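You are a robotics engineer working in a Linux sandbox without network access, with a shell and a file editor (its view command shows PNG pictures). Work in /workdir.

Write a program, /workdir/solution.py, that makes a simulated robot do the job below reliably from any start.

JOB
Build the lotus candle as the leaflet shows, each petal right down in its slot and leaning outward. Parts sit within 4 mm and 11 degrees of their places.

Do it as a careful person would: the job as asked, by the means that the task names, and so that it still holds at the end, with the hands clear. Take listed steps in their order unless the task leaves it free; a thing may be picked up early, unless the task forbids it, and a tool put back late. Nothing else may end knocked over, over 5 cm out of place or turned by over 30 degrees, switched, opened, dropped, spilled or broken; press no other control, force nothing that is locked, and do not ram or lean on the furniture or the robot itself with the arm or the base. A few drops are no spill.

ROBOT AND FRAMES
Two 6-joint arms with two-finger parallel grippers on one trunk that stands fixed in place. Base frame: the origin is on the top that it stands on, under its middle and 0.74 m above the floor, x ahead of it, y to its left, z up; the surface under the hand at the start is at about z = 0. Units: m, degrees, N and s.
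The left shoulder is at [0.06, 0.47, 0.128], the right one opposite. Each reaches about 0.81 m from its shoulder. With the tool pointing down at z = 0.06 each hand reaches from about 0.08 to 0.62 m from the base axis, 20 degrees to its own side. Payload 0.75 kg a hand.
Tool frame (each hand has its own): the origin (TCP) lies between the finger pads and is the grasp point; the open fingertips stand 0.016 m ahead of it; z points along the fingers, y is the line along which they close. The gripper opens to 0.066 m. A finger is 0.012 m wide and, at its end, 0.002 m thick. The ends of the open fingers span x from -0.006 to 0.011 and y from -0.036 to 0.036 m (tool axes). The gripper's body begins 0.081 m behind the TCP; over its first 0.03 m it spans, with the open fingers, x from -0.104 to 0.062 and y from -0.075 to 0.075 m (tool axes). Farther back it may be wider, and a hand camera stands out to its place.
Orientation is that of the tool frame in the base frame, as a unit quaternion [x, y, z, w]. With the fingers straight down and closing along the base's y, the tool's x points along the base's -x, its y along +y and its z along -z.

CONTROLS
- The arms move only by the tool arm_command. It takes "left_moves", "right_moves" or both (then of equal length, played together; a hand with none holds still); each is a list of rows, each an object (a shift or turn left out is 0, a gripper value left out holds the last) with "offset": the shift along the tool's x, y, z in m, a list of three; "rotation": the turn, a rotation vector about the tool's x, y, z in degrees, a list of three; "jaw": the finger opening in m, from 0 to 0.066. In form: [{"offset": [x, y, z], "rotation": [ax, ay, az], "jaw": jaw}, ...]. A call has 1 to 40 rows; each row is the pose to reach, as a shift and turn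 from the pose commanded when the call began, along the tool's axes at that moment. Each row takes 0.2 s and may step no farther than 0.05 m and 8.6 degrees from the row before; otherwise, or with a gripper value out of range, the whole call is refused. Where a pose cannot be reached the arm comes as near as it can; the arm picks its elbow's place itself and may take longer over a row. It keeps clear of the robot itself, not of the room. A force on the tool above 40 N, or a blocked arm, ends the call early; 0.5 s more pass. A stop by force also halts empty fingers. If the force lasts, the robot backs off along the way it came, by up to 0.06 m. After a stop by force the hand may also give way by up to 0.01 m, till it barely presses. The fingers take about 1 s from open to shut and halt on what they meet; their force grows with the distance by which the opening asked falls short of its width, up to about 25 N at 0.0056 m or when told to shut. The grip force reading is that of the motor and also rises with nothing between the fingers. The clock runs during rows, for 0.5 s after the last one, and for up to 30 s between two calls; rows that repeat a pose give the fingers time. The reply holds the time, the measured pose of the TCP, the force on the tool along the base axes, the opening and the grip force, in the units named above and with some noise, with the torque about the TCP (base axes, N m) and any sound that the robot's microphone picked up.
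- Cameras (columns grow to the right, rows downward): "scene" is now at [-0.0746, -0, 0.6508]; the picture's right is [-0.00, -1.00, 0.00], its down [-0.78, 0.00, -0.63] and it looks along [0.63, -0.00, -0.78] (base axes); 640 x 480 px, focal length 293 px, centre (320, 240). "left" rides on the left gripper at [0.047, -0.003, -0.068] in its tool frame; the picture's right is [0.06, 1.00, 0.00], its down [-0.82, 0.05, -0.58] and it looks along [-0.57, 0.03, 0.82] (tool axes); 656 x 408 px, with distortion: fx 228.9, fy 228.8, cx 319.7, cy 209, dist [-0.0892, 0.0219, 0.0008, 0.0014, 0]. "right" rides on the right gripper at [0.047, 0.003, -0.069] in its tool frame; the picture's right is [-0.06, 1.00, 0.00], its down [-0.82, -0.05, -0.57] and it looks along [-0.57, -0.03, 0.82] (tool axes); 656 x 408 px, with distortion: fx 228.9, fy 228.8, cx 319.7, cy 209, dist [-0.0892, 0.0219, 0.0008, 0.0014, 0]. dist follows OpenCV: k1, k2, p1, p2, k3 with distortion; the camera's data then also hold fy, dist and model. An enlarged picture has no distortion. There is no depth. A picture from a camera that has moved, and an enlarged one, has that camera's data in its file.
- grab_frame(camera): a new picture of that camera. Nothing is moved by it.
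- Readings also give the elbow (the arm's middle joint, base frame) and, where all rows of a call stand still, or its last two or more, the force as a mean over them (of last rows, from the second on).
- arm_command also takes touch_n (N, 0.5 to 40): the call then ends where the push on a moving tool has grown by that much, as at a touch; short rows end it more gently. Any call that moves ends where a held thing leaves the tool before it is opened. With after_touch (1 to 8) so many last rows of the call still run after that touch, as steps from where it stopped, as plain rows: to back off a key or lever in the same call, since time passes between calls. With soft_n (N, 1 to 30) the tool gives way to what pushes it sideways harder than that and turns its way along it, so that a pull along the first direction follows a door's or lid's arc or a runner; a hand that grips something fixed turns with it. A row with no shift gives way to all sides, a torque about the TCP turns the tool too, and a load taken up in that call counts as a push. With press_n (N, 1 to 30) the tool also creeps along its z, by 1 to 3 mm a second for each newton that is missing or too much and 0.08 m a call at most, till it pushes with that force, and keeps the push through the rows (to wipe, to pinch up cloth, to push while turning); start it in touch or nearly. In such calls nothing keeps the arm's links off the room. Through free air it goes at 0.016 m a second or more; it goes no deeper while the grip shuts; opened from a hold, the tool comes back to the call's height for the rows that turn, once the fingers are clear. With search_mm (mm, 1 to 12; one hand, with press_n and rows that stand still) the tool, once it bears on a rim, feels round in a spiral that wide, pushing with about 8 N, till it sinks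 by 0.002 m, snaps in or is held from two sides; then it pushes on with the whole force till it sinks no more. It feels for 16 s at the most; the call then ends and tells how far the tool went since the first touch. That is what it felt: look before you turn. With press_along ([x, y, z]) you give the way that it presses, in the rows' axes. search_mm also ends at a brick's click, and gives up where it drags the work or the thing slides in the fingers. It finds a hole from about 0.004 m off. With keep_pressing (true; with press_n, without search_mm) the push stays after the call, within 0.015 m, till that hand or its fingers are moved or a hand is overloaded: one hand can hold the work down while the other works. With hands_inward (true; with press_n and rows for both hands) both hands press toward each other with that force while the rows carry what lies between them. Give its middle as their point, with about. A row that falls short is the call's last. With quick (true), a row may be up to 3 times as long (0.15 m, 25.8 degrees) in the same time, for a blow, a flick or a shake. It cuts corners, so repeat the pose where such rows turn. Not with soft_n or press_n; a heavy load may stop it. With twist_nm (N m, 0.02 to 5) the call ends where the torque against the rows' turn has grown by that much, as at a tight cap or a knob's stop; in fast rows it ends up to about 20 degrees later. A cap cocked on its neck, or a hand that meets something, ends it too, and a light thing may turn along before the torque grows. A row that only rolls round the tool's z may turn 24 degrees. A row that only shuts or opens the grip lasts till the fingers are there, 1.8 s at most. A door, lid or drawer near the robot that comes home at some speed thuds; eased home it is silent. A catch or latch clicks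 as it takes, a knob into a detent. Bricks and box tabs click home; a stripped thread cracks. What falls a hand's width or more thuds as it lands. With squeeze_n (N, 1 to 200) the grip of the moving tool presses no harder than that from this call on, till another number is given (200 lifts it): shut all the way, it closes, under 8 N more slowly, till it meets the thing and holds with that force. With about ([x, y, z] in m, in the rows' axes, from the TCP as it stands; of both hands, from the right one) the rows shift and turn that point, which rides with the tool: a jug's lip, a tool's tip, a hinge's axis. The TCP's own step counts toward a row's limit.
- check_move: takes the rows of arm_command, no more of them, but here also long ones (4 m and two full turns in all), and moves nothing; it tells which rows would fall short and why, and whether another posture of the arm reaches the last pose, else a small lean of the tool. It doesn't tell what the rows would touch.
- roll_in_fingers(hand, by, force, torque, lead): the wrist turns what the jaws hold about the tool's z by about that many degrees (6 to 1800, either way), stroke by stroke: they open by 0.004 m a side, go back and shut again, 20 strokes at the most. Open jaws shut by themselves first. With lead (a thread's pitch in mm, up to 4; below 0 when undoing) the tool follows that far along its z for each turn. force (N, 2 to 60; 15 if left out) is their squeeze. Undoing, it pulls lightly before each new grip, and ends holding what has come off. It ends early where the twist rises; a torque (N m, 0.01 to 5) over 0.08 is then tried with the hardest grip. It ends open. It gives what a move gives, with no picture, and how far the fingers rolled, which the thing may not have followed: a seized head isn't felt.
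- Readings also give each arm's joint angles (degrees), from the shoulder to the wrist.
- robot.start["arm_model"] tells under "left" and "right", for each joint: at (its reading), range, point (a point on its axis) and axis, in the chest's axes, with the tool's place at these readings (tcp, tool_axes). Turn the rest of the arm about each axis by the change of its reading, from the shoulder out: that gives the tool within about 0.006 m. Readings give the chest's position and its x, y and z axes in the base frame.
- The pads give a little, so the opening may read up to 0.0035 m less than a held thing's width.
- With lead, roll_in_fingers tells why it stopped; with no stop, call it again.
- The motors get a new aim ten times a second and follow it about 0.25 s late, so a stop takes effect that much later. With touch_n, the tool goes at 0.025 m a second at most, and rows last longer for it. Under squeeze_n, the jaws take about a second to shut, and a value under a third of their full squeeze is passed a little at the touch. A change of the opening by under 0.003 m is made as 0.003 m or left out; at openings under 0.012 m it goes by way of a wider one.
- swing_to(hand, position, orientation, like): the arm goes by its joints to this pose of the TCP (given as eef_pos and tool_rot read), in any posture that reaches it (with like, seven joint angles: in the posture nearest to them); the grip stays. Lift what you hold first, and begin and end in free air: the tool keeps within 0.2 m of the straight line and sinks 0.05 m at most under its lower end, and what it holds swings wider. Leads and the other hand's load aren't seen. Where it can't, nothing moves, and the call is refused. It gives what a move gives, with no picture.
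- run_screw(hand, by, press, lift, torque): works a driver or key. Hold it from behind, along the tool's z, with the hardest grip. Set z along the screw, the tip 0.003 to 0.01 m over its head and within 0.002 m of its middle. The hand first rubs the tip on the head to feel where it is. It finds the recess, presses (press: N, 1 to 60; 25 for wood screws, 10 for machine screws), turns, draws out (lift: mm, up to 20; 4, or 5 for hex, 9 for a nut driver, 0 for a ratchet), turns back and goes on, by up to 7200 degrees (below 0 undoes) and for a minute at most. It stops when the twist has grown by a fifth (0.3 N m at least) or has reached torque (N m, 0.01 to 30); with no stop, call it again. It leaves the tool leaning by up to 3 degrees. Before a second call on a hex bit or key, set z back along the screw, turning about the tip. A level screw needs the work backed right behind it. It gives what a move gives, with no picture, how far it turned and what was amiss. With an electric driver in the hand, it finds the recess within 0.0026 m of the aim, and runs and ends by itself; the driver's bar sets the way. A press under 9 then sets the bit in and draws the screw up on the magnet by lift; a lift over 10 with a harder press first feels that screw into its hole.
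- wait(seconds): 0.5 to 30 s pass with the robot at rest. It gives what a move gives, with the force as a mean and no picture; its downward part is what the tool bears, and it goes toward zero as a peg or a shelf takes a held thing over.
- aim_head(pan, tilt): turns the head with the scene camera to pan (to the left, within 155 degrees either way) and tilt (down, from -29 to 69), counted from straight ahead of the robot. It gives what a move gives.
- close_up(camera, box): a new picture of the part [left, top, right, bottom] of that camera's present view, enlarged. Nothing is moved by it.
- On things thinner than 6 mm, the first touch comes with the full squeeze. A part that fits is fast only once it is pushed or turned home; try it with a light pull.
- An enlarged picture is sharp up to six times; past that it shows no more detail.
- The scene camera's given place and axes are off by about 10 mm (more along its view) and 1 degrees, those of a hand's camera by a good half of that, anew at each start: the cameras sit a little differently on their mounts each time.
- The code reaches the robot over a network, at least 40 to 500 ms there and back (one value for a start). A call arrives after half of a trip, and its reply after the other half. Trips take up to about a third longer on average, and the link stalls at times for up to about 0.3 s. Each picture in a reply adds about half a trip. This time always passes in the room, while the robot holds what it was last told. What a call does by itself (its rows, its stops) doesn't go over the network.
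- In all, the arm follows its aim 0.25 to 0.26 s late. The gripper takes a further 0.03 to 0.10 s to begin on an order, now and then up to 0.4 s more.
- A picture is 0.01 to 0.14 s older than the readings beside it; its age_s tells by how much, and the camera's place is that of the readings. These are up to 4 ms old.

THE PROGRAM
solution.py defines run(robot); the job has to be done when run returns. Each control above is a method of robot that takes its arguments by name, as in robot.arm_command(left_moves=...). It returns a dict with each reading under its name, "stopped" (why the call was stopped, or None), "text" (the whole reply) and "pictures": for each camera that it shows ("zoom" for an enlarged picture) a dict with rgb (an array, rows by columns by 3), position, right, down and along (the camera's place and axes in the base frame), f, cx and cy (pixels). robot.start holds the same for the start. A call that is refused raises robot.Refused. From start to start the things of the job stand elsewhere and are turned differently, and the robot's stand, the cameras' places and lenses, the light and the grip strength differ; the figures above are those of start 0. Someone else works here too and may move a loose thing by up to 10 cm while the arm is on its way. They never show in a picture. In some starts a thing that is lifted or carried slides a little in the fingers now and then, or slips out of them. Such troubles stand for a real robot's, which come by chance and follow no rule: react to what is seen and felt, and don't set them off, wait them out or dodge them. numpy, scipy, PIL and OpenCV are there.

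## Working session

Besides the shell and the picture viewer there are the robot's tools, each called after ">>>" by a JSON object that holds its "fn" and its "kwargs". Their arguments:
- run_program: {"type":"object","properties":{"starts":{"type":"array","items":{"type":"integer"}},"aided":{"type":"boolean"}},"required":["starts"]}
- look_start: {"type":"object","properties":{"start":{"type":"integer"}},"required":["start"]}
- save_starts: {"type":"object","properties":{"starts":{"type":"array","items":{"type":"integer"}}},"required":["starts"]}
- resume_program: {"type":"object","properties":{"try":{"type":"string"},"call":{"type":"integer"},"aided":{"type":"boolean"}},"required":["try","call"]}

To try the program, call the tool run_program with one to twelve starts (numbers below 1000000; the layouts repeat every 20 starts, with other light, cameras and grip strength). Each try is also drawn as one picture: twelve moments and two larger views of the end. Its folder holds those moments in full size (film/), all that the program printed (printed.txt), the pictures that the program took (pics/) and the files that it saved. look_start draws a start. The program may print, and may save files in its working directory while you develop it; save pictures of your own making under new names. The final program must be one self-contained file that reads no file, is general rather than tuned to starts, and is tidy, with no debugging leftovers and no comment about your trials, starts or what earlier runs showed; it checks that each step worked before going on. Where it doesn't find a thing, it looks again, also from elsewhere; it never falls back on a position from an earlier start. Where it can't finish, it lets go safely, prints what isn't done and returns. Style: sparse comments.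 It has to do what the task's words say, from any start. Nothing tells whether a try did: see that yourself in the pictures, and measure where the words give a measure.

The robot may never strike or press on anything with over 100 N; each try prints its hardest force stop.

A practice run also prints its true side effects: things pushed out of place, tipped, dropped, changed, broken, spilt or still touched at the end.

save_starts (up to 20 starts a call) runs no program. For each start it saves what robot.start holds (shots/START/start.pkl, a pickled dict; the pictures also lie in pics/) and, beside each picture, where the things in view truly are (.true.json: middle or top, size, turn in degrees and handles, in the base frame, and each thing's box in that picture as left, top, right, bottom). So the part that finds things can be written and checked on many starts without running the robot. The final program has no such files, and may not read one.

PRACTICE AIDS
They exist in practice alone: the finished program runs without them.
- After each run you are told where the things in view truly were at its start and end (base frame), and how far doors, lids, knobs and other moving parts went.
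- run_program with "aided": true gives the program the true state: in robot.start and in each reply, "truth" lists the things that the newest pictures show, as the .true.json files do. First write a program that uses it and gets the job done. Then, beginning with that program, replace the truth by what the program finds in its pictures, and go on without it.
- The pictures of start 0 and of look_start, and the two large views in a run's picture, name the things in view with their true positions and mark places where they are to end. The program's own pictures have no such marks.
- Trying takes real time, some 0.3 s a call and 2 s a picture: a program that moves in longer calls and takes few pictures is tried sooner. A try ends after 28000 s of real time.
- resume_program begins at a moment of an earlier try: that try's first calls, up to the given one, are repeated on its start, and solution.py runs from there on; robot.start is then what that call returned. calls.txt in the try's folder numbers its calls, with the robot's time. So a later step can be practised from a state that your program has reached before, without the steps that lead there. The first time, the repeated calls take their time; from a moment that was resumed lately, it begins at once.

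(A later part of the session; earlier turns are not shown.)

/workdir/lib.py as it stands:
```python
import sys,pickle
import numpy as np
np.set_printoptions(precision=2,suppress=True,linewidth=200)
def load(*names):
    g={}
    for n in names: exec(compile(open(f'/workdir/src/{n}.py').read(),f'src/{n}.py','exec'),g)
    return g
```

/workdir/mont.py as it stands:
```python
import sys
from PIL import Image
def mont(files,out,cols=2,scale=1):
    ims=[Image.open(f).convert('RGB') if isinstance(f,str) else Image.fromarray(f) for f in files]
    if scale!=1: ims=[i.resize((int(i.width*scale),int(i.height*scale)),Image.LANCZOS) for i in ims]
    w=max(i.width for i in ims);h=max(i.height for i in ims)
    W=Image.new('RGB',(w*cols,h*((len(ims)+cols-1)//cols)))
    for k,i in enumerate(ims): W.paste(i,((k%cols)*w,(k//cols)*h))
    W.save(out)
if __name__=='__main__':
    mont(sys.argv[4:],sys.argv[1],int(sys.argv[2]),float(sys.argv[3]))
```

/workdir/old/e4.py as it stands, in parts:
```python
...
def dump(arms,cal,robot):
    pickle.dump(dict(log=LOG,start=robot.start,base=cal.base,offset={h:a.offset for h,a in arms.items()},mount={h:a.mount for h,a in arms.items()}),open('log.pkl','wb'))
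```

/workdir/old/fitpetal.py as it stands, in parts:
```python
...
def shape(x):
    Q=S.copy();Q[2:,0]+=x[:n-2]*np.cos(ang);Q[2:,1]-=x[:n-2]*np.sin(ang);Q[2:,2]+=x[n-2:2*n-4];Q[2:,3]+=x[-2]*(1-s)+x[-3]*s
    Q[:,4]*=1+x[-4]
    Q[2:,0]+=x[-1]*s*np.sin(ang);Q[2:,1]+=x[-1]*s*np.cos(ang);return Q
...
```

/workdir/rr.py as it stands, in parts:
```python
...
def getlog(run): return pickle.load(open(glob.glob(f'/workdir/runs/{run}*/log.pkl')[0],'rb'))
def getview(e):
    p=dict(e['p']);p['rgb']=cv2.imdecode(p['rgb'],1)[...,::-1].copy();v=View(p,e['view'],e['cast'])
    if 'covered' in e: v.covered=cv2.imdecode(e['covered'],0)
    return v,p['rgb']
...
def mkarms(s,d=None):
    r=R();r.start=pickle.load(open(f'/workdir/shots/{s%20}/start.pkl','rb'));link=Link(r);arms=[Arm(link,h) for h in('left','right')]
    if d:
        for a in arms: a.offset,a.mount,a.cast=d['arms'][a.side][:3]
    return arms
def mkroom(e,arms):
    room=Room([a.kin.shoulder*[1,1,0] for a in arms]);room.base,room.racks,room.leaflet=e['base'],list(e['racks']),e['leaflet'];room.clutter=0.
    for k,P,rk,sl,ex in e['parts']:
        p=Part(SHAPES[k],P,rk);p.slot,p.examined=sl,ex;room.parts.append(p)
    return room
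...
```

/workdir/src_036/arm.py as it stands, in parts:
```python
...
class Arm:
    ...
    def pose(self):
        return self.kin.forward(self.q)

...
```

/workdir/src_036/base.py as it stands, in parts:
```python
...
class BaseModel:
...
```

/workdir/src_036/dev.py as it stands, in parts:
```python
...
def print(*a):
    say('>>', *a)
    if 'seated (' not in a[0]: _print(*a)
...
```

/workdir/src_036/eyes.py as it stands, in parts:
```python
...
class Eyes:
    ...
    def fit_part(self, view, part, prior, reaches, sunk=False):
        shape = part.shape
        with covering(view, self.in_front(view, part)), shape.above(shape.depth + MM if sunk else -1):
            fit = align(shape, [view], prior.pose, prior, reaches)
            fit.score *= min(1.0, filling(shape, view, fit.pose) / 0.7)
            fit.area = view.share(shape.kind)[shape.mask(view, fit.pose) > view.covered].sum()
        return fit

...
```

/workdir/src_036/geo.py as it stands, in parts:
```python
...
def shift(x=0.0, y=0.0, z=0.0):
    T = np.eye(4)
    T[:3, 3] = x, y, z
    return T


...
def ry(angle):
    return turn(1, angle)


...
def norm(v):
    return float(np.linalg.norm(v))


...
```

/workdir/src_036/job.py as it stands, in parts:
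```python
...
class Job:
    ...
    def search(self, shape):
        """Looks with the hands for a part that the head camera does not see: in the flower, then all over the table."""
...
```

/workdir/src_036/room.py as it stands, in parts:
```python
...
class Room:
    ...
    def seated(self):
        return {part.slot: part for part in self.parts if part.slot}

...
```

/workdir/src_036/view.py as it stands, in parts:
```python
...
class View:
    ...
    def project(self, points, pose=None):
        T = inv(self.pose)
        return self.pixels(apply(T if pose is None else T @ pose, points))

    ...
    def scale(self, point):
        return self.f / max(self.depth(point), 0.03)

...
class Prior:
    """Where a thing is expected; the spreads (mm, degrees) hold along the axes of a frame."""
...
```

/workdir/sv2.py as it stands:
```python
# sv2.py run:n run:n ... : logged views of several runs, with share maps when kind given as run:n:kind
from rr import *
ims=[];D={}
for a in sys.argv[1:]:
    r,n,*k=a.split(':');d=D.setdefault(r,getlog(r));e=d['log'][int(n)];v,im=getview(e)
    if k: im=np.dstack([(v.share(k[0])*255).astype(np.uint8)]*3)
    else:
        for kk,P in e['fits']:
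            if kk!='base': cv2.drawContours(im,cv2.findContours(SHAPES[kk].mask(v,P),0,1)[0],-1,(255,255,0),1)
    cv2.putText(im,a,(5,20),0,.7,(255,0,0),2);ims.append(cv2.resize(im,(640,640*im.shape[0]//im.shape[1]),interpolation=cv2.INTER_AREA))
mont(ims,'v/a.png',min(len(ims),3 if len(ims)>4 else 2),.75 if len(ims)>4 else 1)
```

```bash
cd /workdir && cat src/view.py && cat src/shape.py
```

```text
# ---------------------------------------------------------------- pictures

# Hues are log(red / green), log(blue / green) after white balance, with their spreads.
HUES = {
    "blue": ((-0.43, 0.165), (0.13, 0.07)),
    "pink": ((0.49, 0.06), (0.13, 0.07)),
    "white": ((0.045, -0.135), (0.04, 0.05)),
    "green": ((-0.125, -0.22), (0.055, 0.075)),
    "wood": ((0.27, -0.27), (0.08, 0.08)),
    "wax": ((0.25, -0.72), (0.12, 0.2)),
    "grey": ((-0.015, 0.03), (0.04, 0.045)),
}
CLIPPED = 246


def disc(radius):
    return cv2.getStructuringElement(cv2.MORPH_ELLIPSE, (2 * radius + 1, 2 * radius + 1))


def given_pose(picture):
    U, _, V = np.linalg.svd(np.c_[picture["right"], picture["down"], picture["along"]])
    T = shift(*picture["position"])
    T[:3, :3] = U @ V
    return T


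def hue_of(colours, cast):
    logs = np.log(colours + 4.0)
    return logs[..., 0] - logs[..., 1] - cast[0], logs[..., 2] - logs[..., 1] - cast[1]


def share_of(kind, colours, cast):
    """How likely these colours are of that kind, from 0 to 1."""
    a, b = hue_of(colours, cast)
    light = colours.mean(-1)
    usual = np.clip(light.sum() / max(light.size, 1), 30, 130)
    grain = (3.0 / (light + 4.0)) ** 2
    total, own = 1e-4, 0.0
    for name, ((a0, b0), (sa, sb)) in HUES.items():
        da, db, bright = a - a0, b - b0, 1.0
        if name == "white":
            red, green = (colours[..., i] > np.maximum(colours[..., 2] + 8, CLIPPED) for i in (0, 1))
            da, db = da * ~(red & (green | (da < 0))), db * ~(green & (db > 0))
            bright = np.clip(light / usual * 5 - 2.2, 0, 1)
        like = bright * np.exp(-0.5 * (da ** 2 / (sa * sa + grain) + db ** 2 / (sb * sb + grain)))
        total = total + like
        if name == kind:
            own = like
    return own / total


class View:
    """An undistorted picture with the camera's pose in the room."""

    def __init__(self, picture, pose, cast, joints=None):
        self.rgb = cv2.GaussianBlur(picture["rgb"].astype(np.float32), (0, 0), 0.8)
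        self.f = picture["f"]
        self.centre = np.array([picture["cx"], picture["cy"]]) - 0.5
        self.size = np.array(self.rgb.shape[1::-1])
        self.joints = joints
        self.pose = pose
        self.cast = cast
        self.covered = np.zeros(self.rgb.shape[:2], np.uint8)
        self.shares = {}
        self.known = None

    def share(self, kind):
        if kind == "paper" and kind not in self.shares:
            self.shares[kind] = np.log(self.rgb.mean(2) + 10)
        if kind not in self.shares:
            share = share_of(kind, self.rgb, self.cast).astype(np.float32)
            self.shares[kind] = cv2.medianBlur(share, 5) if kind == "white" else share
        return self.shares[kind]

    def pixels(self, local):
        return local[..., :2] / np.maximum(local[..., 2:], 5 * MM) * self.f + self.centre

    def project(self, points, pose=None):
        T = inv(self.pose)
        return self.pixels(apply(T if pose is None else T @ pose, points))

    def on_level(self, pixels, z):
        rays = np.insert((np.asarray(pixels, float) - self.centre) / self.f, 2, 1.0, axis=-1) @ self.pose[:3, :3].T
        return self.pose[:3, 3] + rays * ((z - self.pose[2, 3]) / np.minimum(rays[..., 2:], -0.05))

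    def scale(self, point):
        return self.f / max(self.depth(point), 0.03)

    def read(self, image, pixels, smooth=True):
        grid = np.asarray(pixels, np.float32)
        flat = np.resize(grid, (-(-grid[..., 0].size // 512), 512, 2))
        if not flat.size:
            return np.zeros(grid.shape[:-1] + image.shape[2:], image.dtype)
        got = cv2.remap(image, flat, None, cv2.INTER_LINEAR if smooth else cv2.INTER_NEAREST,
                        borderMode=cv2.BORDER_REPLICATE)
        return got.reshape(-1, *image.shape[2:])[:grid[..., 0].size].reshape(grid.shape[:-1] + image.shape[2:])

    def hull(self, points):
        """The mask of a convex body, given by points all along its edges."""
        local = apply(inv(self.pose), points)
        pixels = self.pixels(local[local[:, 2] > 10 * MM]).clip(-9000, 9000).astype(np.int32)
        mask = np.zeros_like(self.covered)
        return cv2.fillConvexPoly(mask, cv2.convexHull(pixels), 1) if len(pixels) else mask

    def cover(self, points):
        self.covered |= self.hull(points)

    def shows(self, pixels):
        inside = np.all((pixels > 3) & (pixels < self.size - 4), axis=-1)
        return inside & (self.read(self.covered, pixels, False) == 0)

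    def depth(self, points):
        return (points - self.pose[:3, 3]) @ self.pose[:3, 2]

    def learn(self, parts):
        """Notes the depth of these parts wherever they show, since they hide what lies behind."""
        self.known = np.full(self.covered.shape, 9.0, np.float32)
        for part in (part for part in parts if self.depth(part.middle) > 0.06):
            points = apply(part.pose, part.shape.skin)
            x, y = (self.project(points) + 0.5).astype(int).clip(0, self.size - 1).T
            layer = np.full_like(self.known, 9.0)
            np.minimum.at(layer, (y, x), self.depth(points))
            layer = cv2.erode(layer, disc(int(2 * MM * self.scale(part.middle)) + 1))
            self.known = np.where(self.share(part.shape.kind) > 0.3, np.minimum(self.known, layer), self.known)

    def hides(self, pixels, depths):
        return np.zeros(len(pixels), bool) if self.known is None else self.read(self.known, pixels, False) < depths

    def across(self, pose, points, tangents, outward):
        """Pixels of edge points, and the picture's unit normals that point outward there."""
        at = self.project(points, pose)
        along = unit(self.project(points + tangents * 0.1 * MM, pose) - at)
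        normals = along[:, ::-1] * [1, -1]
        side = np.sum(normals * (self.project(points + outward * 0.1 * MM, pose) - at), axis=1)
        return at, normals * np.where(side < 0, -1, 1)[:, None]

    def profile(self, image, at, normals, steps):
        return self.read(image, at[:, None] + normals[:, None] * np.asarray(steps)[..., None])


# ---------------------------------------------------------------- fitting models to edges

def search_steps(reach):
    count = int(min(max(reach / 0.5, 3), 24))
    return np.linspace(-reach, reach, 2 * count + 1)


def best_step(response, steps):
    """Place and height of each row's best peak, nearer ones preferred."""
    rows = np.arange(len(response))
    i = np.clip((response * (1 - 0.35 * (steps / steps[-1]) ** 2)).argmax(1), 1, len(steps) - 2)
    i = np.clip(i + (response[rows, i + 1] > response[rows, i]) - (response[rows, i - 1] > response[rows, i]),
                1, len(steps) - 2)
    a, b, c = response[rows, i - 1], response[rows, i], response[rows, i + 1]
    fine = np.clip(0.5 * (a - c) / np.minimum(a - 2 * b + c, -1e-9), -1, 1)
    return steps[i] + fine * (steps[1] - steps[0]), np.where((b >= a) & (b >= c), b, 0.0)


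class Edges:
    """Model points and the picture's edges found for them; weights of 0 mark those not found."""

    def __init__(self, view, points, at, normals, offsets, weights):
        self.view, self.points, self.normals, self.weights = view, points, normals, weights
        self.targets = at + normals * offsets[:, None]

    def linearise(self, pose):
        T = inv(self.view.pose) @ pose
        local = apply(T, self.points)
        miss = np.sum((self.view.pixels(local) - self.targets) * self.normals, axis=1)
        slope = np.c_[self.normals, -np.sum(self.normals * local[:, :2], axis=1) / local[:, 2]]
        slope = (slope * (self.view.f / local[:, 2:])) @ T[:3, :3]
        return miss, np.c_[slope, np.cross(self.points, slope)]


class Prior:
    """Where a thing is expected; the spreads (mm, degrees) hold along the axes of a frame."""

    def __init__(self, pose, mm, degrees, frame=None):
        self.pose = pose
        self.frame = shift(*pose[:3, 3]) if frame is None else frame
        self.weights = 1 / np.r_[np.ones(3) * mm * MM, np.ones(3) * degrees * DEG]

    def linearise(self, pose):
        miss = to_vector(inv(self.frame) @ pose @ inv(self.pose) @ self.frame)
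        A = inv(self.frame) @ pose
        J = np.zeros((6, 6))
        J[:3, :3] = J[3:, 3:] = A[:3, :3]
        J[:3, 3:] = np.cross(A[:3, 3], A[:3, :3].T).T
        return miss * self.weights, J * self.weights[:, None]


class Fit:
    def __init__(self, pose, score, count, information):
        self.pose, self.score, self.count, self.information = pose, score, count, information
        self.area = 0.0


def align(model, views, pose, prior, reaches):
    """Draws the model's edges onto those of the views, searching ever less far (mm)."""
    for reach in reaches:
        scales = [view.scale(pose[:3, 3]) * MM for view in views]
        found = [model.match(view, pose, max(reach * scale, 1.5), reach < 0.9) for view, scale in zip(views, scales)]
        for _ in range(3):
            miss, J = prior.linearise(pose)
            H, g = J.T @ J, J.T @ miss
            information, hits = np.zeros((6, 6)), 0.0
            for edges, scale in zip(found, scales):
                miss, J = edges.linearise(pose)
                width = max(0.3 * reach * scale, 0.5)
                w = edges.weights / (1 + (miss / width) ** 2) / (2 * width) ** 2
                information += J.T @ (J * w[:, None])
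                g += J.T @ (miss * w)
                hits += np.sum((edges.weights > 0.2) & (np.abs(miss) < max(0.45 * scale, 1.0)))
            pose = pose @ to_pose(-np.linalg.solve(H + information, g))
    count = sum(len(edges.points) for edges in found)
    return Fit(pose, hits / max(count, 20), count, information)


def slide(model, view, pose, reach):
    """The level shift, within reach (mm), that lays the model's outline best over the picture."""
    at, normals, image = model.outline(view, pose)
    scale = view.scale(pose[:3, 3]) * MM
    step = max(1.0, 0.8 * scale, reach * scale / 30)
    soft = cv2.GaussianBlur(image, (0, 0), step)
    slope = np.dstack([cv2.Sobel(soft, cv2.CV_32F, 1, 0), cv2.Sobel(soft, cv2.CV_32F, 0, 1)]) * step / 8
    line = np.arange(-int(reach * scale / step) - 1, int(reach * scale / step) + 2) * step
    shifts = np.stack(np.meshgrid(line, line), -1).reshape(-1, 2)
    pick = np.linspace(0, len(at) - 1, min(len(at), 120)).astype(int)
    where = at[pick] + shifts[:, None]
    response = -np.sum(view.read(slope, where) * normals[pick], axis=-1) * view.shows(where)
    score = np.tanh(response * 8).sum(1) / max(len(pick), 1)
    middle = view.project(pose[:3, 3])
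    goal = view.on_level(middle + shifts[score.argmax()], pose[2, 3])
    return moved(pose, goal - view.on_level(middle, pose[2, 3])), float(score.max())


# ---------------------------------------------------------------- shapes

# Sections from the foot of the tab to the tip, in mm. Rows: outward, up, half width, half thickness, belly.
SECTIONS = {
    "blue": [[0, 0, 0, 1.2, 2.9, 6.0, 9.3, 12.7, 16.2, 19.9, 23.6, 27.3, 30.9, 34.5, 37.7, 40.4],
             [0, 0.8, 13.5, 18.4, 21.5, 24.9, 28.0, 31.0, 33.9, 36.6, 39.3, 41.9, 44.7, 47.5, 50.9, 54.7],
             [7.3, 8, 8, 11.3, 13.9, 16.7, 18.8, 20.3, 20.5, 20.4, 18.9, 17.1, 14.4, 10.4, 5.6, 0.7],
             [1.8, 2.5, 2.5, 1.85, 1.55, 1.5, 1.45, 1.45, 1.4, 1.35, 1.3, 1.3, 1.25, 1.2, 1.2, 1.15],
             [0, 0, 0, 0.3, 1.3, 2.0, 2.6, 3.1, 3.3, 3.3, 2.9, 2.4, 1.7, 0.9, 0.3, 0]],
    "pink": [[0, 0, 0, 0.2, 0.8, 2.5, 4.3, 6.4, 8.6, 11.1, 13.6, 16.1, 18.6, 21.1, 23.1, 24.8],
             [0, 0.8, 13.6, 16.8, 19.8, 23.9, 27.9, 31.8, 35.6, 39.2, 42.9, 46.5, 50.2, 53.7, 57.7, 61.8],
             [7.3, 8, 8, 9.6, 11.5, 14.2, 16.6, 18.0, 18.5, 18.5, 17.3, 15.6, 13.2, 9.6, 5.1, 0.7],
             [1.8, 2.5, 2.5, 1.9, 1.65, 1.6, 1.55, 1.55, 1.5, 1.5, 1.45, 1.45, 1.4, 1.35, 1.35, 1.3],
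             [0, 0, 0, 0.2, 1.0, 1.6, 2.2, 2.7, 2.8, 2.8, 2.5, 2.0, 1.4, 0.8, 0.2, 0]],
    "white": [[0, 0, 0, 0, 0.1, 0.7, 1.3, 2.1, 3.0, 4.0, 5.1, 6.2, 7.4, 8.6, 9.4, 10.2],
              [0, 0.8, 13.6, 16.8, 19.7, 23.5, 27.4, 31.1, 34.9, 38.7, 42.4, 46.1, 49.7, 53.4, 57.2, 61.0],
              [7.3, 8, 8, 8.6, 9.9, 12.2, 14.0, 15.3, 15.55, 15.5, 14.5, 13.1, 11.1, 7.9, 4.3, 0.7],
              [1.8, 2.5, 2.5, 2.0, 1.8, 1.75, 1.7, 1.65, 1.6, 1.55, 1.5, 1.45, 1.4, 1.35, 1.3, 1.2],
              [0, 0, 0, 0.2, 0.8, 1.3, 1.8, 2.2, 2.25, 2.25, 2.0, 1.6, 1.2, 0.6, 0.2, 0]],
}
RACK_HALF, RACK_TOP, RACK_FLOOR = 105 * MM, 20 * MM, 8 * MM
PINCH = 8 * MM


class Shape:
    """A body swept through convex sections, matched to pictures by its silhouette."""

    def __init__(self, kind, corners, spacing, joints=None):
        self.kind = kind
        C = self.corners = corners
        self.pieces = [slice(a, b + 1) for a, b in zip(joints, joints[1:])] if joints else [slice(None)]
        after = np.roll(C, -1, 1)
        faces = unit(np.cross(after[1:] - C[:-1], C[1:] - after[:-1]))
        lids = unit(np.cross(C[[0, -1]], after[[0, -1]]).sum(1, keepdims=True)) * np.ones((C.shape[1], 1))
        caps = np.vstack([-lids[:1], faces, lids[1:]])
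        starts = np.vstack([C[:-1], C]).reshape(-1, 3)
        ends = np.vstack([C[1:], after]).reshape(-1, 3)
        normals = np.stack([np.vstack([np.roll(faces, 1, 1), caps[:-1]]), np.vstack([faces, caps[1:]])], 2)
        counts = np.maximum(np.round(np.linalg.norm(ends - starts, axis=1) / spacing), 1).astype(int)
        owner = np.repeat(np.arange(len(counts)), counts)
        share = np.concatenate([(np.arange(n) + 0.5) / n for n in counts])
        self.points = starts[owner] + (ends - starts)[owner] * share[:, None]
        self.tangents = unit(ends - starts)[owner]
        self.normals = normals.reshape(-1, 2, 3)[owner]
        self.lowest = -1.0

    @contextmanager
    def above(self, height):
        """Leaves out what lies below that height, as hidden in a slot."""
        self.lowest = height
        try:
            yield
        finally:
            self.lowest = -1.0

    def draw(self, pixels, shape):
        image = np.zeros(shape, np.uint8)
        at = np.round(pixels.clip(-4000, 4000) * 16).astype(np.int32)
        for piece in self.pieces:
            cv2.fillConvexPoly(image, cv2.convexHull(at[piece].reshape(-1, 2)), 1, shift=4)
        return image

    def mask(self, view, pose):
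        return self.draw(view.project(self.corners, pose), view.covered.shape)

    def rim(self, view, pose):
        """Indices, pixels and normals of the points on the silhouette."""
        sight = self.points - apply(inv(pose), view.pose[:3, 3])
        facing = np.einsum("ijk,ik->ij", self.normals, sight)
        index = np.flatnonzero((facing[:, 0] * facing[:, 1] < 0) & (self.points[:, 2] > self.lowest))
        at, normals = view.across(pose, self.points[index], self.tangents[index], self.normals[index].sum(1))
        corners = view.project(self.corners, pose)
        zoom = 200 / max(np.ptp(corners, axis=(0, 1)).max(), 1)
        origin = corners.min((0, 1)) - 5 / zoom
        probe = np.round((at - origin) * zoom + 2 * normals).astype(int).clip(0, 211)
        keep = self.draw((corners - origin) * zoom, (212, 212))[probe[:, 1], probe[:, 0]] == 0
        keep &= view.shows(at + 3 * normals) & view.shows(at - 3 * normals)
        keep &= ~view.hides(at - 2 * normals, view.depth(apply(pose, self.points[index])) + 3 * MM)
        return index[keep], at[keep], normals[keep]

    def outline(self, view, pose):
        return *self.rim(view, pose)[1:], view.share(self.kind)

    def match(self, view, pose, reach, fine):
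        index, at, normals = self.rim(view, pose)
        steps = search_steps(reach)
        half = max(1.0, steps[1] - steps[0])
        share = view.share(self.kind)
        drop = view.profile(share, at, normals, steps - half - 1) - view.profile(share, at, normals, steps + half + 1)
        inner, outer = (view.profile(view.rgb, at, normals, steps + side * 0.7 * half) for side in (-1, 1))
        contrast = np.linalg.norm(outer - inner, axis=-1)
        if fine:
            offsets, high = best_step(contrast * (drop > 0.3), steps)
            weights = np.clip(high / 12 - 0.3, 0, 1)
        else:
            offsets, high = best_step(np.maximum(drop, 0) * contrast / (contrast + 10), steps)
            weights = np.clip(high * 2 - 0.2, 0, 1)
        return Edges(view, self.points[index], at, normals, offsets, weights)


class Body(Shape):
    """A shape that is picked up.

    A grip site is a frame whose y the fingers close along, the half width there and its depth in the fingers.
    The stages are the pitches that it may lie at; each takes one more change of grip than the one before.
    """

    def __init__(self, kind, corners, spacing, joints, sites):
        super().__init__(kind, corners, spacing, joints)
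        self.sites = sites
        self.middle = sites[0][0][:3, 3]
        self.cloud, self.skin = surface(corners, 4 * MM), surface(corners, 1.2 * MM)
        self.prop_gap = None

    def resting(self, turned, level=0.0):
        """The pose, turned like that, with the middle over the origin and the lowest point on the level."""
        pose = turned @ shift(*-self.middle)
        return moved(pose, [0, 0, level - apply(pose, self.corners)[..., 2].min()])

    def ways_down(self):
        """Poses in which it may be let go, each with its cost and the stage that it comes to lie at."""
        return [(0.0, self.resting(ry(pitch)), stage) for stage, pitch in enumerate(self.stages)]


class Petal(Body):
    """Its frame stands at the foot of the tab: z up the tab, x the way that the blade leans."""

    turns = [np.eye(4)]
    depth = 12.7 * MM
    lean = 3.5 * DEG

    def __init__(self, kind):
        x, z, wide, thick, belly = np.array(SECTIONS[kind], float) * MM
        spine = np.c_[x, 0 * x, z]
        along = unit(np.diff(spine, axis=0))
        along = unit(np.vstack([along[:1], along]) + np.vstack([along, along[-1:]]))
        back, slope = along[:, ::-1] * [1, 0, -1], np.arctan2(along[:, 0], along[:, 2])
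        depths = np.outer(thick, [-1, 1, 1, 1, 1, -1]) + np.outer(belly, [0, 0, 1, 1, 0, 0])
        sides = np.outer(wide, [-1, -1, -0.4, 0.4, 1, 1])
        corners = spine[:, None] + back[:, None] * depths[..., None] + sides[..., None] * [0, 1, 0]
        widest = shift(*(spine[8] + spine[9]) / 2)
        sites = [(widest, wide[8], 6 * MM), (shift(z=5 * MM), wide[1], 9 * MM),
                 (widest @ ry(-5 * DEG), wide[8], 12 * MM)]
        blade = widest @ ry(slope[8])
        for frame in (blade @ rx(angle * DEG) for angle in (-55, -38, 38, 55)):
            _, y, z = apply(inv(frame), surface(corners, MM)).T
            low, high = y[np.abs(z) < 8 * MM].min(), y[np.abs(z) < 8 * MM].max()
            sites.append((frame @ shift(y=(low + high) / 2), (high - low) / 2, 7 * MM))
        rims = [shift(*spine[i]) @ ry(slope[i]) @ shift(0.6 * MM, side * (wide[i] - 5 * MM)) @ rz(side * skew * DEG)
                for i, skew in [(6, 8), (9, 8), (12, 8), (9, 38), (9, -22)] for side in (1, -1)]
        pinches = rims + [shift(z=6 * MM), shift(*spine[13]) @ ry(slope[13])]
        sites += [(frame @ rz(90 * DEG), PINCH / 2, 11 * MM) for frame in pinches]
        super().__init__(kind, corners, 2 * MM, [0, 2, 3, 4, 5, 12, 15], sites)
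        heel, weight = corners[1, 1], spine[7] + back[7] * MM
        self.flat = self.stages = [rise(corners[-1, 1] - heel), rise(along[7]) - math.pi]
        self.toppling = rise(weight) - 75 * DEG, rise(spine[-1] - weight) + 80 * DEG
        if self.flat[0] > 75 * DEG:
            prop = (corners[13, 2] - heel) * [1, 0, 1]
            self.stages = [rise(prop) - math.asin(RACK_TOP / norm(prop))] + self.flat
            self.prop_gap = apply(self.resting(ry(self.stages[0])), corners[13, 2])[0]
        self.flips = [blade @ turn(axis, math.pi) @ inv(blade) for axis in range(3)]

    def ways_down(self):
        face_up = self.flat[0]
        tipped = [((pitch - face_up) / DEG, ry(pitch)) for pitch in np.linspace(*self.toppling, 12)]
        rolled = [(1.5 * roll, rx(roll * DEG) @ ry(face_up)) for roll in (-40, 40, -58, 58)]
        return super().ways_down() + [(abs(off) / 25, self.resting(turned), self.stages.index(face_up))
                                      for off, turned in tipped + rolled]


class Candle(Body):
    turns = [rz(angle * DEG) for angle in range(0, 360, 15)]
    depth = 13.2 * MM
    lean = 0.0
    height = 70.7 * MM
    flat = stages = [0.0, 90 * DEG]
    flips = []

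    def __init__(self):
        rings = [(13.4, 0), (15.5, 2.1), (15.5, 68.6), (13.4, 70.7)]
        corners = np.array([circle(32) * radius + [0, 0, z] for radius, z in rings]) * MM
        sites = [(shift(z=z * MM), 15.5 * MM, 5 * MM) for z in (58, 42, 20)]
        super().__init__("wax", corners, 3 * MM, None, sites)

    def wick_contrast(self, view, pose):
        """How plainly a thin line shows where the wick would be; a middling value if that place is hidden."""
        points = np.outer(self.height + np.linspace(1.5, 7, 6) * MM, [0, 0, 1])
        eye = apply(inv(pose), view.pose[:3, 3]) - points[0]
        at, normals = view.across(pose, points, np.array([0, 0, 1.0]), np.cross(eye, [0, 0, 1]))
        if eye[2] < -0.25 * norm(eye[:2]) or not view.shows(at).all():
            return 5.0
        steps = np.linspace(-4, 4, 17) * MM * view.scale(apply(pose, points[0]))
        colours = view.profile(view.rgb, at, normals, steps).mean(0)
        ridge = np.sum((colours[4:-4] - colours[:-8]) * (colours[4:-4] - colours[8:]), axis=1)
        return math.sqrt(max(ridge.max(), 0.0))

    def wick_up(self, views, pose):
        """That pose or the one end for end, whichever has the wick at the top."""
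        poses = pose, pose @ shift(z=self.height) @ rx(math.pi)
        if abs(pose[2, 2]) > 0.97:
            return max(poses, key=lambda T: T[2, 2])
        return max(poses, key=lambda T: sum(self.wick_contrast(view, T) for view in views))


def rise(vector):
    return math.atan2(vector[2], vector[0])


def surface(corners, spacing):
    """Points all over a swept body, about that far apart."""
    def steps(a, b):
        count = int(np.linalg.norm(b - a, axis=-1).max() / spacing) + 1
        return [a + (b - a) * i / count for i in range(count)]

    lids = [np.broadcast_to(section.mean(0), section.shape) for section in corners[[0, -1]]]
    sections = [lids[0], *corners, lids[1]]
    rings = [ring for a, b in zip(sections, sections[1:]) for ring in steps(a, b)]
    points = np.array([p for ring in rings for a, b in zip(ring, np.roll(ring, -1, 0)) for p in steps(a, b)])
    return points[np.unique(np.round(points / (0.5 * spacing)), axis=0, return_index=True)[1]]


def stack(sections):
    """Corners from rectangles (mm), each given as z, x from, x to, y from, y to."""
    return np.array([[[a, c, z], [b, c, z], [b, d, z], [a, d, z]] for z, a, b, c, d in sections]) * MM


SHAPES = {"blue": Petal("blue"), "pink": Petal("pink"), "white": Petal("white"), "wax": Candle()}
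RACK = Shape("wood", stack(np.array([(z, *[-RACK_HALF, RACK_HALF] * 2) for z in (0, RACK_TOP)]) / MM), 6 * MM)
LEAFLET = Shape("paper", stack([(0, 0, 4, -211, 211), (262, 151, 155, -211, 211)]), 10 * MM)
```

```bash
cd /workdir && cat src/dev.py src/x1.py rr.py meas.py t45.py ed.py dv.sh
```

```text
# ---- development only
import pickle, time, traceback, warnings
warnings.simplefilter("ignore")
LOG = []
def _sh(T):
    return '[%.1f %.1f %.1f|%.1f %.1f %.1f]' % (*(T[:3, 3] * 1e3), *(Rotation.from_matrix(T[:3, :3]).as_euler('ZYX') / DEG))
def _shv(T):
    v = to_vector(T); return '[%.1f %.1f %.1f|%.1f %.1f %.1f]' % (*(v[:3] * 1e3), *(v[3:] / DEG))
OUT = []
JOB = []
def say(*a):
    j = JOB[0]
    OUT.append('%6.1f #%d ' % (j.link.reading['time_s'], CALLS[0]) + ' '.join(str(x) for x in a))
CALLS = [0]
_print = print
def print(*a):
    say('>>', *a)
    if 'seated (' not in a[0]: _print(*a)
def wrap_method(cls, name, after=None, before=None):
    old = getattr(cls, name)
    def new(self, *a, **k):
        if before: before(self, *a, **k)
        t = time.process_time()
        r = old(self, *a, **k)
        if after: after(self, r, time.process_time() - t, *a, **k)
        return r
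    setattr(cls, name, new)
def _call(self, r, t, name, **k):
    CALLS[0] += 1
    snd = [l for l in r.get('text', '').split('\n') if any(w in l.lower() for w in ('sound', 'heard', 'short', 'reach', 'thud'))]
    if r.get('stopped') or snd: say('CALL', name, r.get('stopped'), snd)
wrap_method(Link, 'call', _call)
_vinit = View.__init__
def _view(self, picture, *a, **k):
    _vinit(self, picture, *a, **k)
    self.n = len(LOG)
    p = dict(picture); p['rgb'] = cv2.imencode('.jpg', picture['rgb'][..., ::-1], [1, 96])[1]
    LOG.append(dict(p=p, view=self.pose, cast=self.cast, call=CALLS[0], room=_room(JOB[0].room), fits=[]))
View.__init__ = _view
def _room(r):
    return dict(base=r.base, leaflet=r.leaflet, racks=list(r.racks), parts=[(p.shape.kind, p.pose, p.racked, p.slot, p.examined) for p in r.parts])
def _hand(self, v, t, arm, *a, **k):
    LOG[v.n].update(covered=cv2.imencode('.png', v.covered)[1], side=arm.side, tool=arm.pose, opening=arm.opening)
wrap_method(Eyes, 'hand', _hand)
def _fp(self, f, t, v, part, prior, *a, **k):
    LOG[v.n]['fits'].append((part.shape.kind, f.pose)); C = shift(*part.shape.middle)
    say('  v%d part %.2f n%d' % (v.n, f.score, f.count), _shv(inv(part.pose @ C) @ f.pose @ C))
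wrap_method(Eyes, 'fit_part', _fp)
def _fs(self, f, t, v, *a, **k):
    LOG[v.n]['fits'].append(('base', f.pose)); say('  v%d base %.2f n%d' % (v.n, f.score, f.count), _shv(inv(self.room.base) @ f.pose))
wrap_method(Eyes, 'fit_slots', _fs); wrap_method(Eyes, 'fit_flower', _fs)
def _add(self, r, t, arm, v, f): say('  v%d cal %s %.2f' % (v.n, arm.side, f.score), np.round(arm.offset / DEG, 1), 'misfit %.1f' % np.median(self.misfits()))
wrap_method(Calibration, 'add', _add)
wrap_method(Job, 'calibrate', lambda s, r, t: say('calibrated', r, _sh(s.room.base)))
wrap_method(Eyes, 'survey', lambda s, r, t: say('survey %.0fs v%d' % (t, len(LOG) - 1), len(s.room.racks), ' '.join('%s%s(%d,%d)' % (p.shape.kind[:2], 'R' if p.racked else 'L', *(p.middle[:2] * 1e3)) for p in s.room.parts if not p.slot), 'seated', len(s.room.seated)))
def _id(s, r, t, views, *a):
    if r: [LOG[v.n]['fits'].append((r.shape.kind, r.pose)) for v in views]
    say('identify %.0fs' % t, [v.n for v in views], r and (_sh(r.pose), r.racked))
wrap_method(Eyes, 'identify', _id)
wrap_method(Finder, 'part_at', lambda s, r, t, a, views, e: len(views) > 1 and say('   part_at %.2f' % r[1]))
wrap_method(Planner, 'next_hop', lambda s, h, t, *a: say('plan %.0fs' % t, h and 'w%d %s %s %s->%s p%d k%.1f c%.1f open%d' % (h.grip.width * 1e3, h.arm.side, 'R' if h.part.racked else 'L', _sh(h.source), h.slot or ('table', h.goal), h.grip.pitch / DEG, h.grip.cost, h.cost, (h.grip.opening - h.grip.width) * 1e3 + .5)))
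def _sj(s, r, t, o, **k): say('  jaw %.1f -> %.1f' % (o * 1e3, s.opening * 1e3))
wrap_method(Arm, 'set_jaw', _sj)
def _gl(s, r, t, goal, *a, **k):
    e = (s.pose - goal)[:3, 3] * 1e3
    if norm(e) > 1: say('  glide miss', np.round(e, 1))
wrap_method(Arm, 'glide', lambda s, r, t, goal, *a, **k: norm((s.pose - goal)[:3, 3]) > .002 and _gl(s, r, t, goal))
MOVES = []
def _f0(s, *legs, **k): MOVES.append(dict(side=s.side, start=s.q, goal=legs[-1][0][-1], pace=legs[-1][1], legs=[l[0] for l in legs], learned=s.learned.copy(), learn=k.get('learn', True), call=CALLS[0]))
wrap_method(Arm, 'follow', lambda s, r, t, *a, **k: MOVES[-1].update(end=s.q, offset=s.offset), _f0)
_sits = Room.sits
def sits(pose, seat, h):
    r = _sits(pose, seat, h)
    if norm((pose - seat)[:3, 3]) < .02: say('  sits', r, _shv(inv(seat) @ pose))
    return r
Room.sits = staticmethod(sits)
for n in ('seat', 'lay', 'set_down', 'recover', 'search', 'follow_base', 'examine', 'push', 'make_room'):
    wrap_method(Job, n, before=lambda s, *a, n=n, **k: say(n, a[0] if n == 'seat' else _sh(a[0]) if n == 'lay' else ''))
_jinit = Job.__init__
def _job(self, robot):
    _jinit(self, robot); JOB.append(self)
Job.__init__ = _job
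_run = run
def run(robot):
    try:
        _run(robot)
    except Exception:
        _print(traceback.format_exc()[-1500:])
    finally:
        j = JOB[0]; _print('time %.0f calls %d seated %d' % (j.link.reading['time_s'], CALLS[0], len(j.room.seated)))
        open('dev.txt', 'w').write('\n'.join(OUT) + '\n')
        pickle.dump(dict(log=LOG, moves=MOVES, room=_room(j.room), arms={a.side: (a.offset, a.mount, a.cast) for a in j.arms}), open('log.pkl', 'wb'))


# ---- experiment: let parts fall on the way
_follow = Arm.follow
X = {}
def xfollow(self, *legs, **k):
    j = JOB[0]
    if not X:
        rng = X['rng'] = np.random.default_rng(int(abs(sum(j.link.robot.start['left_eef_pos'])) * 1e6) + int(j.link.robot.start['pictures']['scene']['rgb'].sum()))
        X['at'] = {int(n) for n in (rng.integers(0, 8), rng.integers(8, 11), rng.integers(11, 14), rng.integers(14, 18))}
    n = len(j.room.seated)
    if j.held and j.held.arm is self and j.seating_now and n in X['at']:
        X['at'].remove(n); j.seating_now = False
        pts = []
        for path, pace in legs: pts += timed(self.kin, [pts[-1] if pts else self.q] + list(path), pace)
        rows = min(max(int(len(pts) * X['rng'].uniform(.15, 1.1)), 1), len(pts))
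        _follow(self, (pts[:rows], min(l[1] for l in legs)))
        P = self.pose @ inv(j.held.grip.pose)
        _print('DROP', j.held.part.shape.kind, n, np.round(P[:3, 3] * 1e3), 'from base %.0f' % (norm((P - j.room.base)[:2, 3]) * 1e3))
        say('DROP'); self.set_jaw(j.held.grip.opening); self.set_jaw(0.0)
        self.lose_command('dropped')
    return _follow(self, *legs, **k)
Arm.follow = xfollow
Job.seating_now = None
_seat = Job.seat
def xseat(self, *a):
    self.seating_now = True
    try: return _seat(self, *a)
    finally: self.seating_now = None
Job.seat = xseat
# helpers: rebuild room/arms from a logged run
from lib import *
import glob,collections,time
globals().update(load('geo','kin','view','base','shape','room','find','arm','calib','plan','route','eyes'))
from mont import mont
def getlog(run): return pickle.load(open(glob.glob(f'/workdir/runs/{run}*/log.pkl')[0],'rb'))
def getview(e):
    p=dict(e['p']);p['rgb']=cv2.imdecode(p['rgb'],1)[...,::-1].copy();v=View(p,e['view'],e['cast'])
    if 'covered' in e: v.covered=cv2.imdecode(e['covered'],0)
    return v,p['rgb']
class R: pass
def mkarms(s,d=None):
    r=R();r.start=pickle.load(open(f'/workdir/shots/{s%20}/start.pkl','rb'));link=Link(r);arms=[Arm(link,h) for h in('left','right')]
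    if d:
        for a in arms: a.offset,a.mount,a.cast=d['arms'][a.side][:3]
    return arms
def mkroom(e,arms):
    room=Room([a.kin.shoulder*[1,1,0] for a in arms]);room.base,room.racks,room.leaflet=e['base'],list(e['racks']),e['leaflet'];room.clutter=0.
    for k,P,rk,sl,ex in e['parts']:
        p=Part(SHAPES[k],P,rk);p.slot,p.examined=sl,ex;room.parts.append(p)
    return room
def sh(T): return '[%.1f %.1f %.1f|%.1f %.1f %.1f]' % (*(T[:3, 3] * 1e3), *(Rotation.from_matrix(T[:3, :3]).as_euler('ZYX') / DEG))
# meas.py RUN.. : from the last close view, each white petal and the candle against its seat
import sys,glob,re,json,cv2,numpy as np,warnings
warnings.simplefilter('ignore')
from solution import *
for run in sys.argv[1:]:
  for d in sorted(glob.glob(f'/workdir/runs/{run}_*')):
    fs=sorted(glob.glob(d+'/pics/*.png'),key=lambda f:int(re.match(r'\d+',f.split('/')[-1]).group()))
    p=json.load(open(fs[-1][:-4]+'.json'));p['rgb']=cv2.imread(fs[-1])[...,::-1].copy()
    v=View(p,given_pose(p),rough_cast(p['rgb']))
    room=Room([]);room.base=np.eye(4);model=BaseModel()
    for kind in NEEDED:
        for slot in room.free_slots(kind):
            part=Part(SHAPES[kind],room.seat(slot)@ry(SHAPES[kind].lean));part.slot=slot;room.parts.append(part)
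    e=Eyes.__new__(Eyes);e.room,e.model=room,model
    c=v.on_level(v.size/2,0.05)
    f=e.fit_flower(v,shift(c[0],c[1]),range(-104,-75,3),25)
    v.cast=model.colour_cast(v,f.pose);v.shares.clear()
    f=align(Flower(model,room),[v],f.pose,Prior(f.pose,15,2),[3,2,1.5,1,.6,.6])
    room.move_base(f.pose);out=[]
    for part in room.parts[14:]:
        r=e.fit_part(v,part,Prior(part.pose,[1.5,1.5,4],[5,5,5],part.pose),[6,4,3,2,1,.6],True)
        C=shift(*part.shape.middle);m=inv(part.pose@C)@r.pose@C
        out.append('%s %.1fmm %.0f° (%.2f)'%(part.shape.kind[:2],norm(m[:3,3])*1e3,tilt(m)/DEG if part.shape.kind=='wax' else gap(np.eye(4),m)[1]/DEG,r.score))
    print(d.split('start')[1],'%.2f'%f.score,' | '.join(out))
from rr import *
for run,n in (('038_start218',204),('038_start202',271),('038_start217',163)):
    d=getlog(run);arms=mkarms(int(run[-3:]),d);room=mkroom(d['log'][n+1]['room'],arms)
    kind='blue' if '217' in run else 'white'
    print(run,sh(room.base),[s for s in room.free_slots(kind)],'leaflet',sh(room.leaflet))
    P=Planner(room,arms,True)
    for slot in (room.free_slots(kind) if kind=='blue' else [(kind,i) for i in range(4)]):
        occ=room.seated.get(slot)
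        for arm in arms:
            ok=sorted({round(g.pitch/DEG) for g in SEATING_GRIPS[kind] if P.seating(arm,g,slot,occ)[0]<NEVER})
            print('  ',slot,'occ' if occ else '   ',np.round(room.seat(slot)[:2,3]*1e3),arm.side,ok[:3],ok[-3:])
        ly=P.lyings(SHAPES[kind],0,None)
        c=[P.onward(l,0,[slot],None) for _,l in ly] if not occ else []
        if c: print('     onward',len(c),np.round(sorted(c)[:6],1))
    pk=collections.Counter(round(g.pitch/DEG/5)*5 for _,l in ly[::3] for g in SEATING_GRIPS[kind] for a in arms if g.cost<1.1 and P.pick(a,l,g,None))
    print('  pickable',sorted(pk.items()))
def sub(f,a,b,n=1):
    f='/workdir/src/'+f+'.py';s=open(f).read();assert s.count(a)>=1,(f,a);assert n==0 or s.count(a)==n,(f,a,s.count(a));open(f,'w').write(s.replace(a,b))
def between(f,a,b,new):
    f='/workdir/src/'+f+'.py';s=open(f).read();assert s.count(a)==1,(f,a,s.count(a));i=s.index(a);j=s.index(b,i+1) if b else len(s);open(f,'w').write(s[:i]+new+s[j:])
#!/bin/bash
# dv.sh RUN [from_call [lines]] : condensed dev log
awk -v f=${2:-0} '{c=$2; sub("#","",c); if (c+0>=f) print}' runs/$1/dev.txt | grep -v "glide miss\| cal \|jaw [1-9]\|v[0-9]* base 0.[5-9]\|v[0-9]* part \(0.[7-9]\|1\)\|sits True" | cut -c1-${4:-170} | head -${3:-80}
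```

```bash
cd /workdir && ls runs | sed 's/_start.*//' | uniq -c | tail -8 && nproc && cat > t46.py <<'EOF'
from rr import *
import sys,re,warnings
warnings.simplefilter('ignore')
def one(d):
    run=d.split('/')[-1]
    try: L=getlog(run)
    except Exception: return []
    arms=mkarms(int(run.split('start')[1]),L);out=[]
    for line in open(d+'/dev.txt'):
        m=re.search(r'survey \d+s v(\d+).*seated (\d+)',line)
        if not m or int(m[2])==0: continue
        n=int(m[1]);e=L['log'][n];v,_=getview(e);room=mkroom(e['room'],arms)
        E=Eyes.__new__(Eyes);E.room,E.model=room,BaseModel()
        row=[]
        for part in room.seated.values():
            seat=room.seat(part.slot)@ry(part.shape.lean/2)
            C=shift(*part.shape.middle)
            f0=E.fit_part(v,part,Prior(part.pose,1.5,4,part.pose),[2,1,.6],True)
            f=E.fit_part(v,part,Prior(part.pose,6,10,part.pose@C),[8,6,4,3,2,1,.6],True)
            a,b=(v.project(part.shape.middle,T) for T in (part.pose,f.pose))
            row.append((run,n,part.slot,norm(a-b)/v.scale(part.middle)*1e3,f0.score,f.score,f0.count,f0.area/v.scale(part.middle)**2*1e6,f.area/v.scale(part.middle)**2*1e6))
        out+=row
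    return out
if __name__=='__main__':
    from multiprocessing import Pool
    ds=sorted(d for r in sys.argv[1:] for d in glob.glob(f'/workdir/runs/{r}_*'))
    with Pool(4) as p: R_=sum(p.map(one,ds,1),[])
    pickle.dump(R_,open('v/t46.pkl','wb'))
    A=np.array([r[3:] for r in R_]);print(len(A),np.round(np.percentile(A,[1,5,50,95,99],axis=0),2))
    for r in R_:
        if r[3]>2.5 or r[4]<0.3: print(r[0],r[1],r[2],np.round(r[3:],2))
EOF
time python t46.py 038 034 033 2>&1 | cut -c1-150 | head -120
```

```text
      1 031
      5 032
      8 033
     10 034
      8 035
     10 036
     10 037
     12 038
2
3887 [[   0.04    0.55    0.62   37.    184.83  184.59]
 [   0.08    0.8     0.82   38.    205.62  205.79]
 [   0.36    0.94    0.94   61.   1129.35 1128.4 ]
 [   1.11    1.      1.     76.   1641.4  1642.12]
 [   2.11    1.      1.     79.   1824.81 1827.13]]
033_start75 189 ('white', 0) [  3.74   0.69   0.76  64.   646.2  642.62]
033_start75 189 ('white', 3) [  3.19   0.72   0.77  64.   651.35 649.51]
033_start78 198 ('white', 3) [  0.25   0.26   0.27  64.   330.55 330.57]
033_start80 177 ('pink', 0) [  0.17   0.22   0.24  39.   310.94 310.26]
033_start80 177 ('white', 0) [  3.6    0.62   0.62  65.   632.4  626.79]
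033_start82 201 ('pink', 0) [  0.44   0.27   0.28  40.   341.9  341.92]
033_start82 201 ('white', 3) [  2.65   0.71   0.73  65.   627.83 625.35]
033_start82 201 ('white', 0) [  2.57   0.72   0.83  64.   635.53 632.54]
034_start81 101 ('blue', 2) [   6.03    0.34    0.99   71.   1037.5  1112.29]
034_start81 106 ('blue', 2) [   6.04    0.35    0.99   71.   1016.45 1112.17]
034_start81 142 ('blue', 2) [   5.43    0.39    0.97   72.   1084.36 1127.06]
034_start81 176 ('blue', 2) [   5.      0.42    0.97   72.   1078.88 1114.3 ]
034_start81 205 ('blue', 2) [   4.47    0.41    0.88   71.   1087.8  1112.16]
034_start81 210 ('blue', 2) [   4.47    0.42    0.92   71.   1084.39 1112.35]
034_start81 215 ('blue', 2) [   4.45    0.39    0.93   72.   1090.07 1113.48]
034_start81 220 ('blue', 2) [   4.45    0.39    0.9    71.   1077.98 1113.11]
034_start81 225 ('blue', 2) [   4.44    0.39    0.93   71.   1086.68 1114.46]
034_start81 232 ('blue', 2) [   4.46    0.39    0.92   71.   1080.05 1113.46]
034_start81 239 ('blue', 2) [   4.4     0.35    0.86   71.   1079.93 1115.36]
034_start81 247 ('blue', 2) [   4.47    0.38    0.89   72.   1087.3  1110.61]
034_start81 255 ('blue', 2) [   4.45    0.39    0.89   71.   1079.66 1114.03]
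034_start81 262 ('blue', 2) [   4.47    0.44    0.96   71.   1084.76 1115.98]
034_start81 270 ('blue', 2) [   4.46    0.39    0.92   72.   1088.91 1113.93]
034_start81 277 ('blue', 2) [   4.46    0.39    0.92   71.   1078.29 1113.09]
034_start88 158 ('blue', 5) [   2.81    1.      1.     59.   1084.65 1083.7 ]
038_start204 176 ('pink', 4) [  2.83   0.54   0.99  67.   428.35 439.58]
038_start207 95 ('blue', 1) [   2.9     0.68    0.93   69.   1485.79 1484.56]
038_start207 116 ('blue', 1) [   2.7     0.      0.87   52.   1250.48 1317.81]
038_start207 131 ('blue', 1) [   2.61    0.74    0.85   53.   1319.74 1324.06]
038_start207 183 ('blue', 6) [  0.35   0.12   0.12  51.   294.56 294.92]
038_start215 107 ('blue', 0) [   9.02    0.      1.     70.   1361.5  1868.71]
038_start215 131 ('blue', 0) [   9.13    0.      1.     56.   1295.7  1636.45]
038_start215 174 ('blue', 0) [   7.55    0.      0.33   39.   1276.34 1433.86]
038_start215 186 ('blue', 0) [   7.72    0.      0.38   39.   1272.53 1439.23]
038_start215 205 ('blue', 0) [  1.76   0.     0.02  39.   823.01 881.  ]
038_start215 228 ('blue', 0) [  1.6    0.     0.    39.   813.76 866.25]
038_start215 242 ('blue', 0) [  1.89   0.     0.    39.   812.55 872.78]
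real	1m49.203s
user	3m29.165s
sys	0m3.862s
```

```bash
cd /workdir && ls runs/034_start81 && cat runs/034_start81/printed.txt | head -30 && grep -n "seat ('blue', 2)" -A14 runs/034_start81/dev.txt | cut -c1-150 | head -40; python sv2.py 034_start81:101 038_start215:107 038_start207:116 038_start204:176
```

```text
calls.txt
dev.txt
film
film.png
log.pkl
pics
printed.txt
solution.py
DROP blue 7 [218. 131. 126.] from base 104
Trouble: dropped
DROP pink 8 [181. -80. 144.] from base 164
Trouble: dropped
DROP pink 12 [ 311. -135.  182.] from base 186
Trouble: dropped
DROP white 17 [273.  43. 120.] from base 10
Trouble: dropped
Trouble: no white petal where one was seen
Trouble: no white petal where one was seen
Trouble: no white petal where one was seen
Trouble: no white petal where one was seen
Trouble: no white petal where one was seen
Trouble: no white petal where one was seen
Trouble: no white petal where one was seen
Trouble: no white petal where one was seen
Trouble: no white petal where one was seen
Trouble: no white petal where one was seen
Trouble: no white petal where one was seen
Trouble: no white petal where one was seen
Giving up: no white petal where one was seen
Not seated: white petal 2, white petal 3, candle 1
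time 1935 calls 833 seated 16
77: 272.8 #132 seat ('blue', 2)
78- 282.9 #135   v50 part 0.99 n78 [0.1 -0.0 -0.1|0.1 -0.3 0.3]
79- 282.9 #136   v51 base 0.66 n109 [-0.5 -0.6 -0.0|0.0 0.0 -0.1]
80- 286.6 #138   v52 part 0.84 n79 [0.1 0.0 0.0|-0.1 0.4 -0.2]
81- 286.6 #138   v52 base 0.77 n107 [-0.1 -0.7 0.4|0.1 -0.1 0.1]
82- 291.1 #141   v53 part 0.97 n59 [0.0 0.1 -0.1|-1.3 0.4 -1.2]
83- 291.1 #141   sits True [0.1 -0.6 -0.1|-1.3 0.4 -1.0]
84- 292.9 #142   jaw 54.0 -> 54.1
85- 295.0 #144   v54 part 0.99 n71 [1.9 0.1 -0.8|1.2 2.9 0.7]
86- 295.0 #144   sits True [0.2 0.0 0.1|-0.1 3.4 -0.3]
87- 295.0 #144 >> The blue petal is seated (4 of 19).
88- 295.0 #144 plan 4s w41 left R [207.1 367.4 7.7|-2.2 2.9 -0.9]->('blue', 1) p-10 k0.0 c0.0 open13
89- 309.6 #147   v55 part 1.00 n71 [-1.7 -1.3 0.8|0.4 -0.0 1.3]
90- 314.1 #149   jaw 0.0 -> 39.7
91- 317.1 #151   v56 part 0.95 n73 [-0.0 0.2 -0.2|0.5 -2.1 0.5]
```

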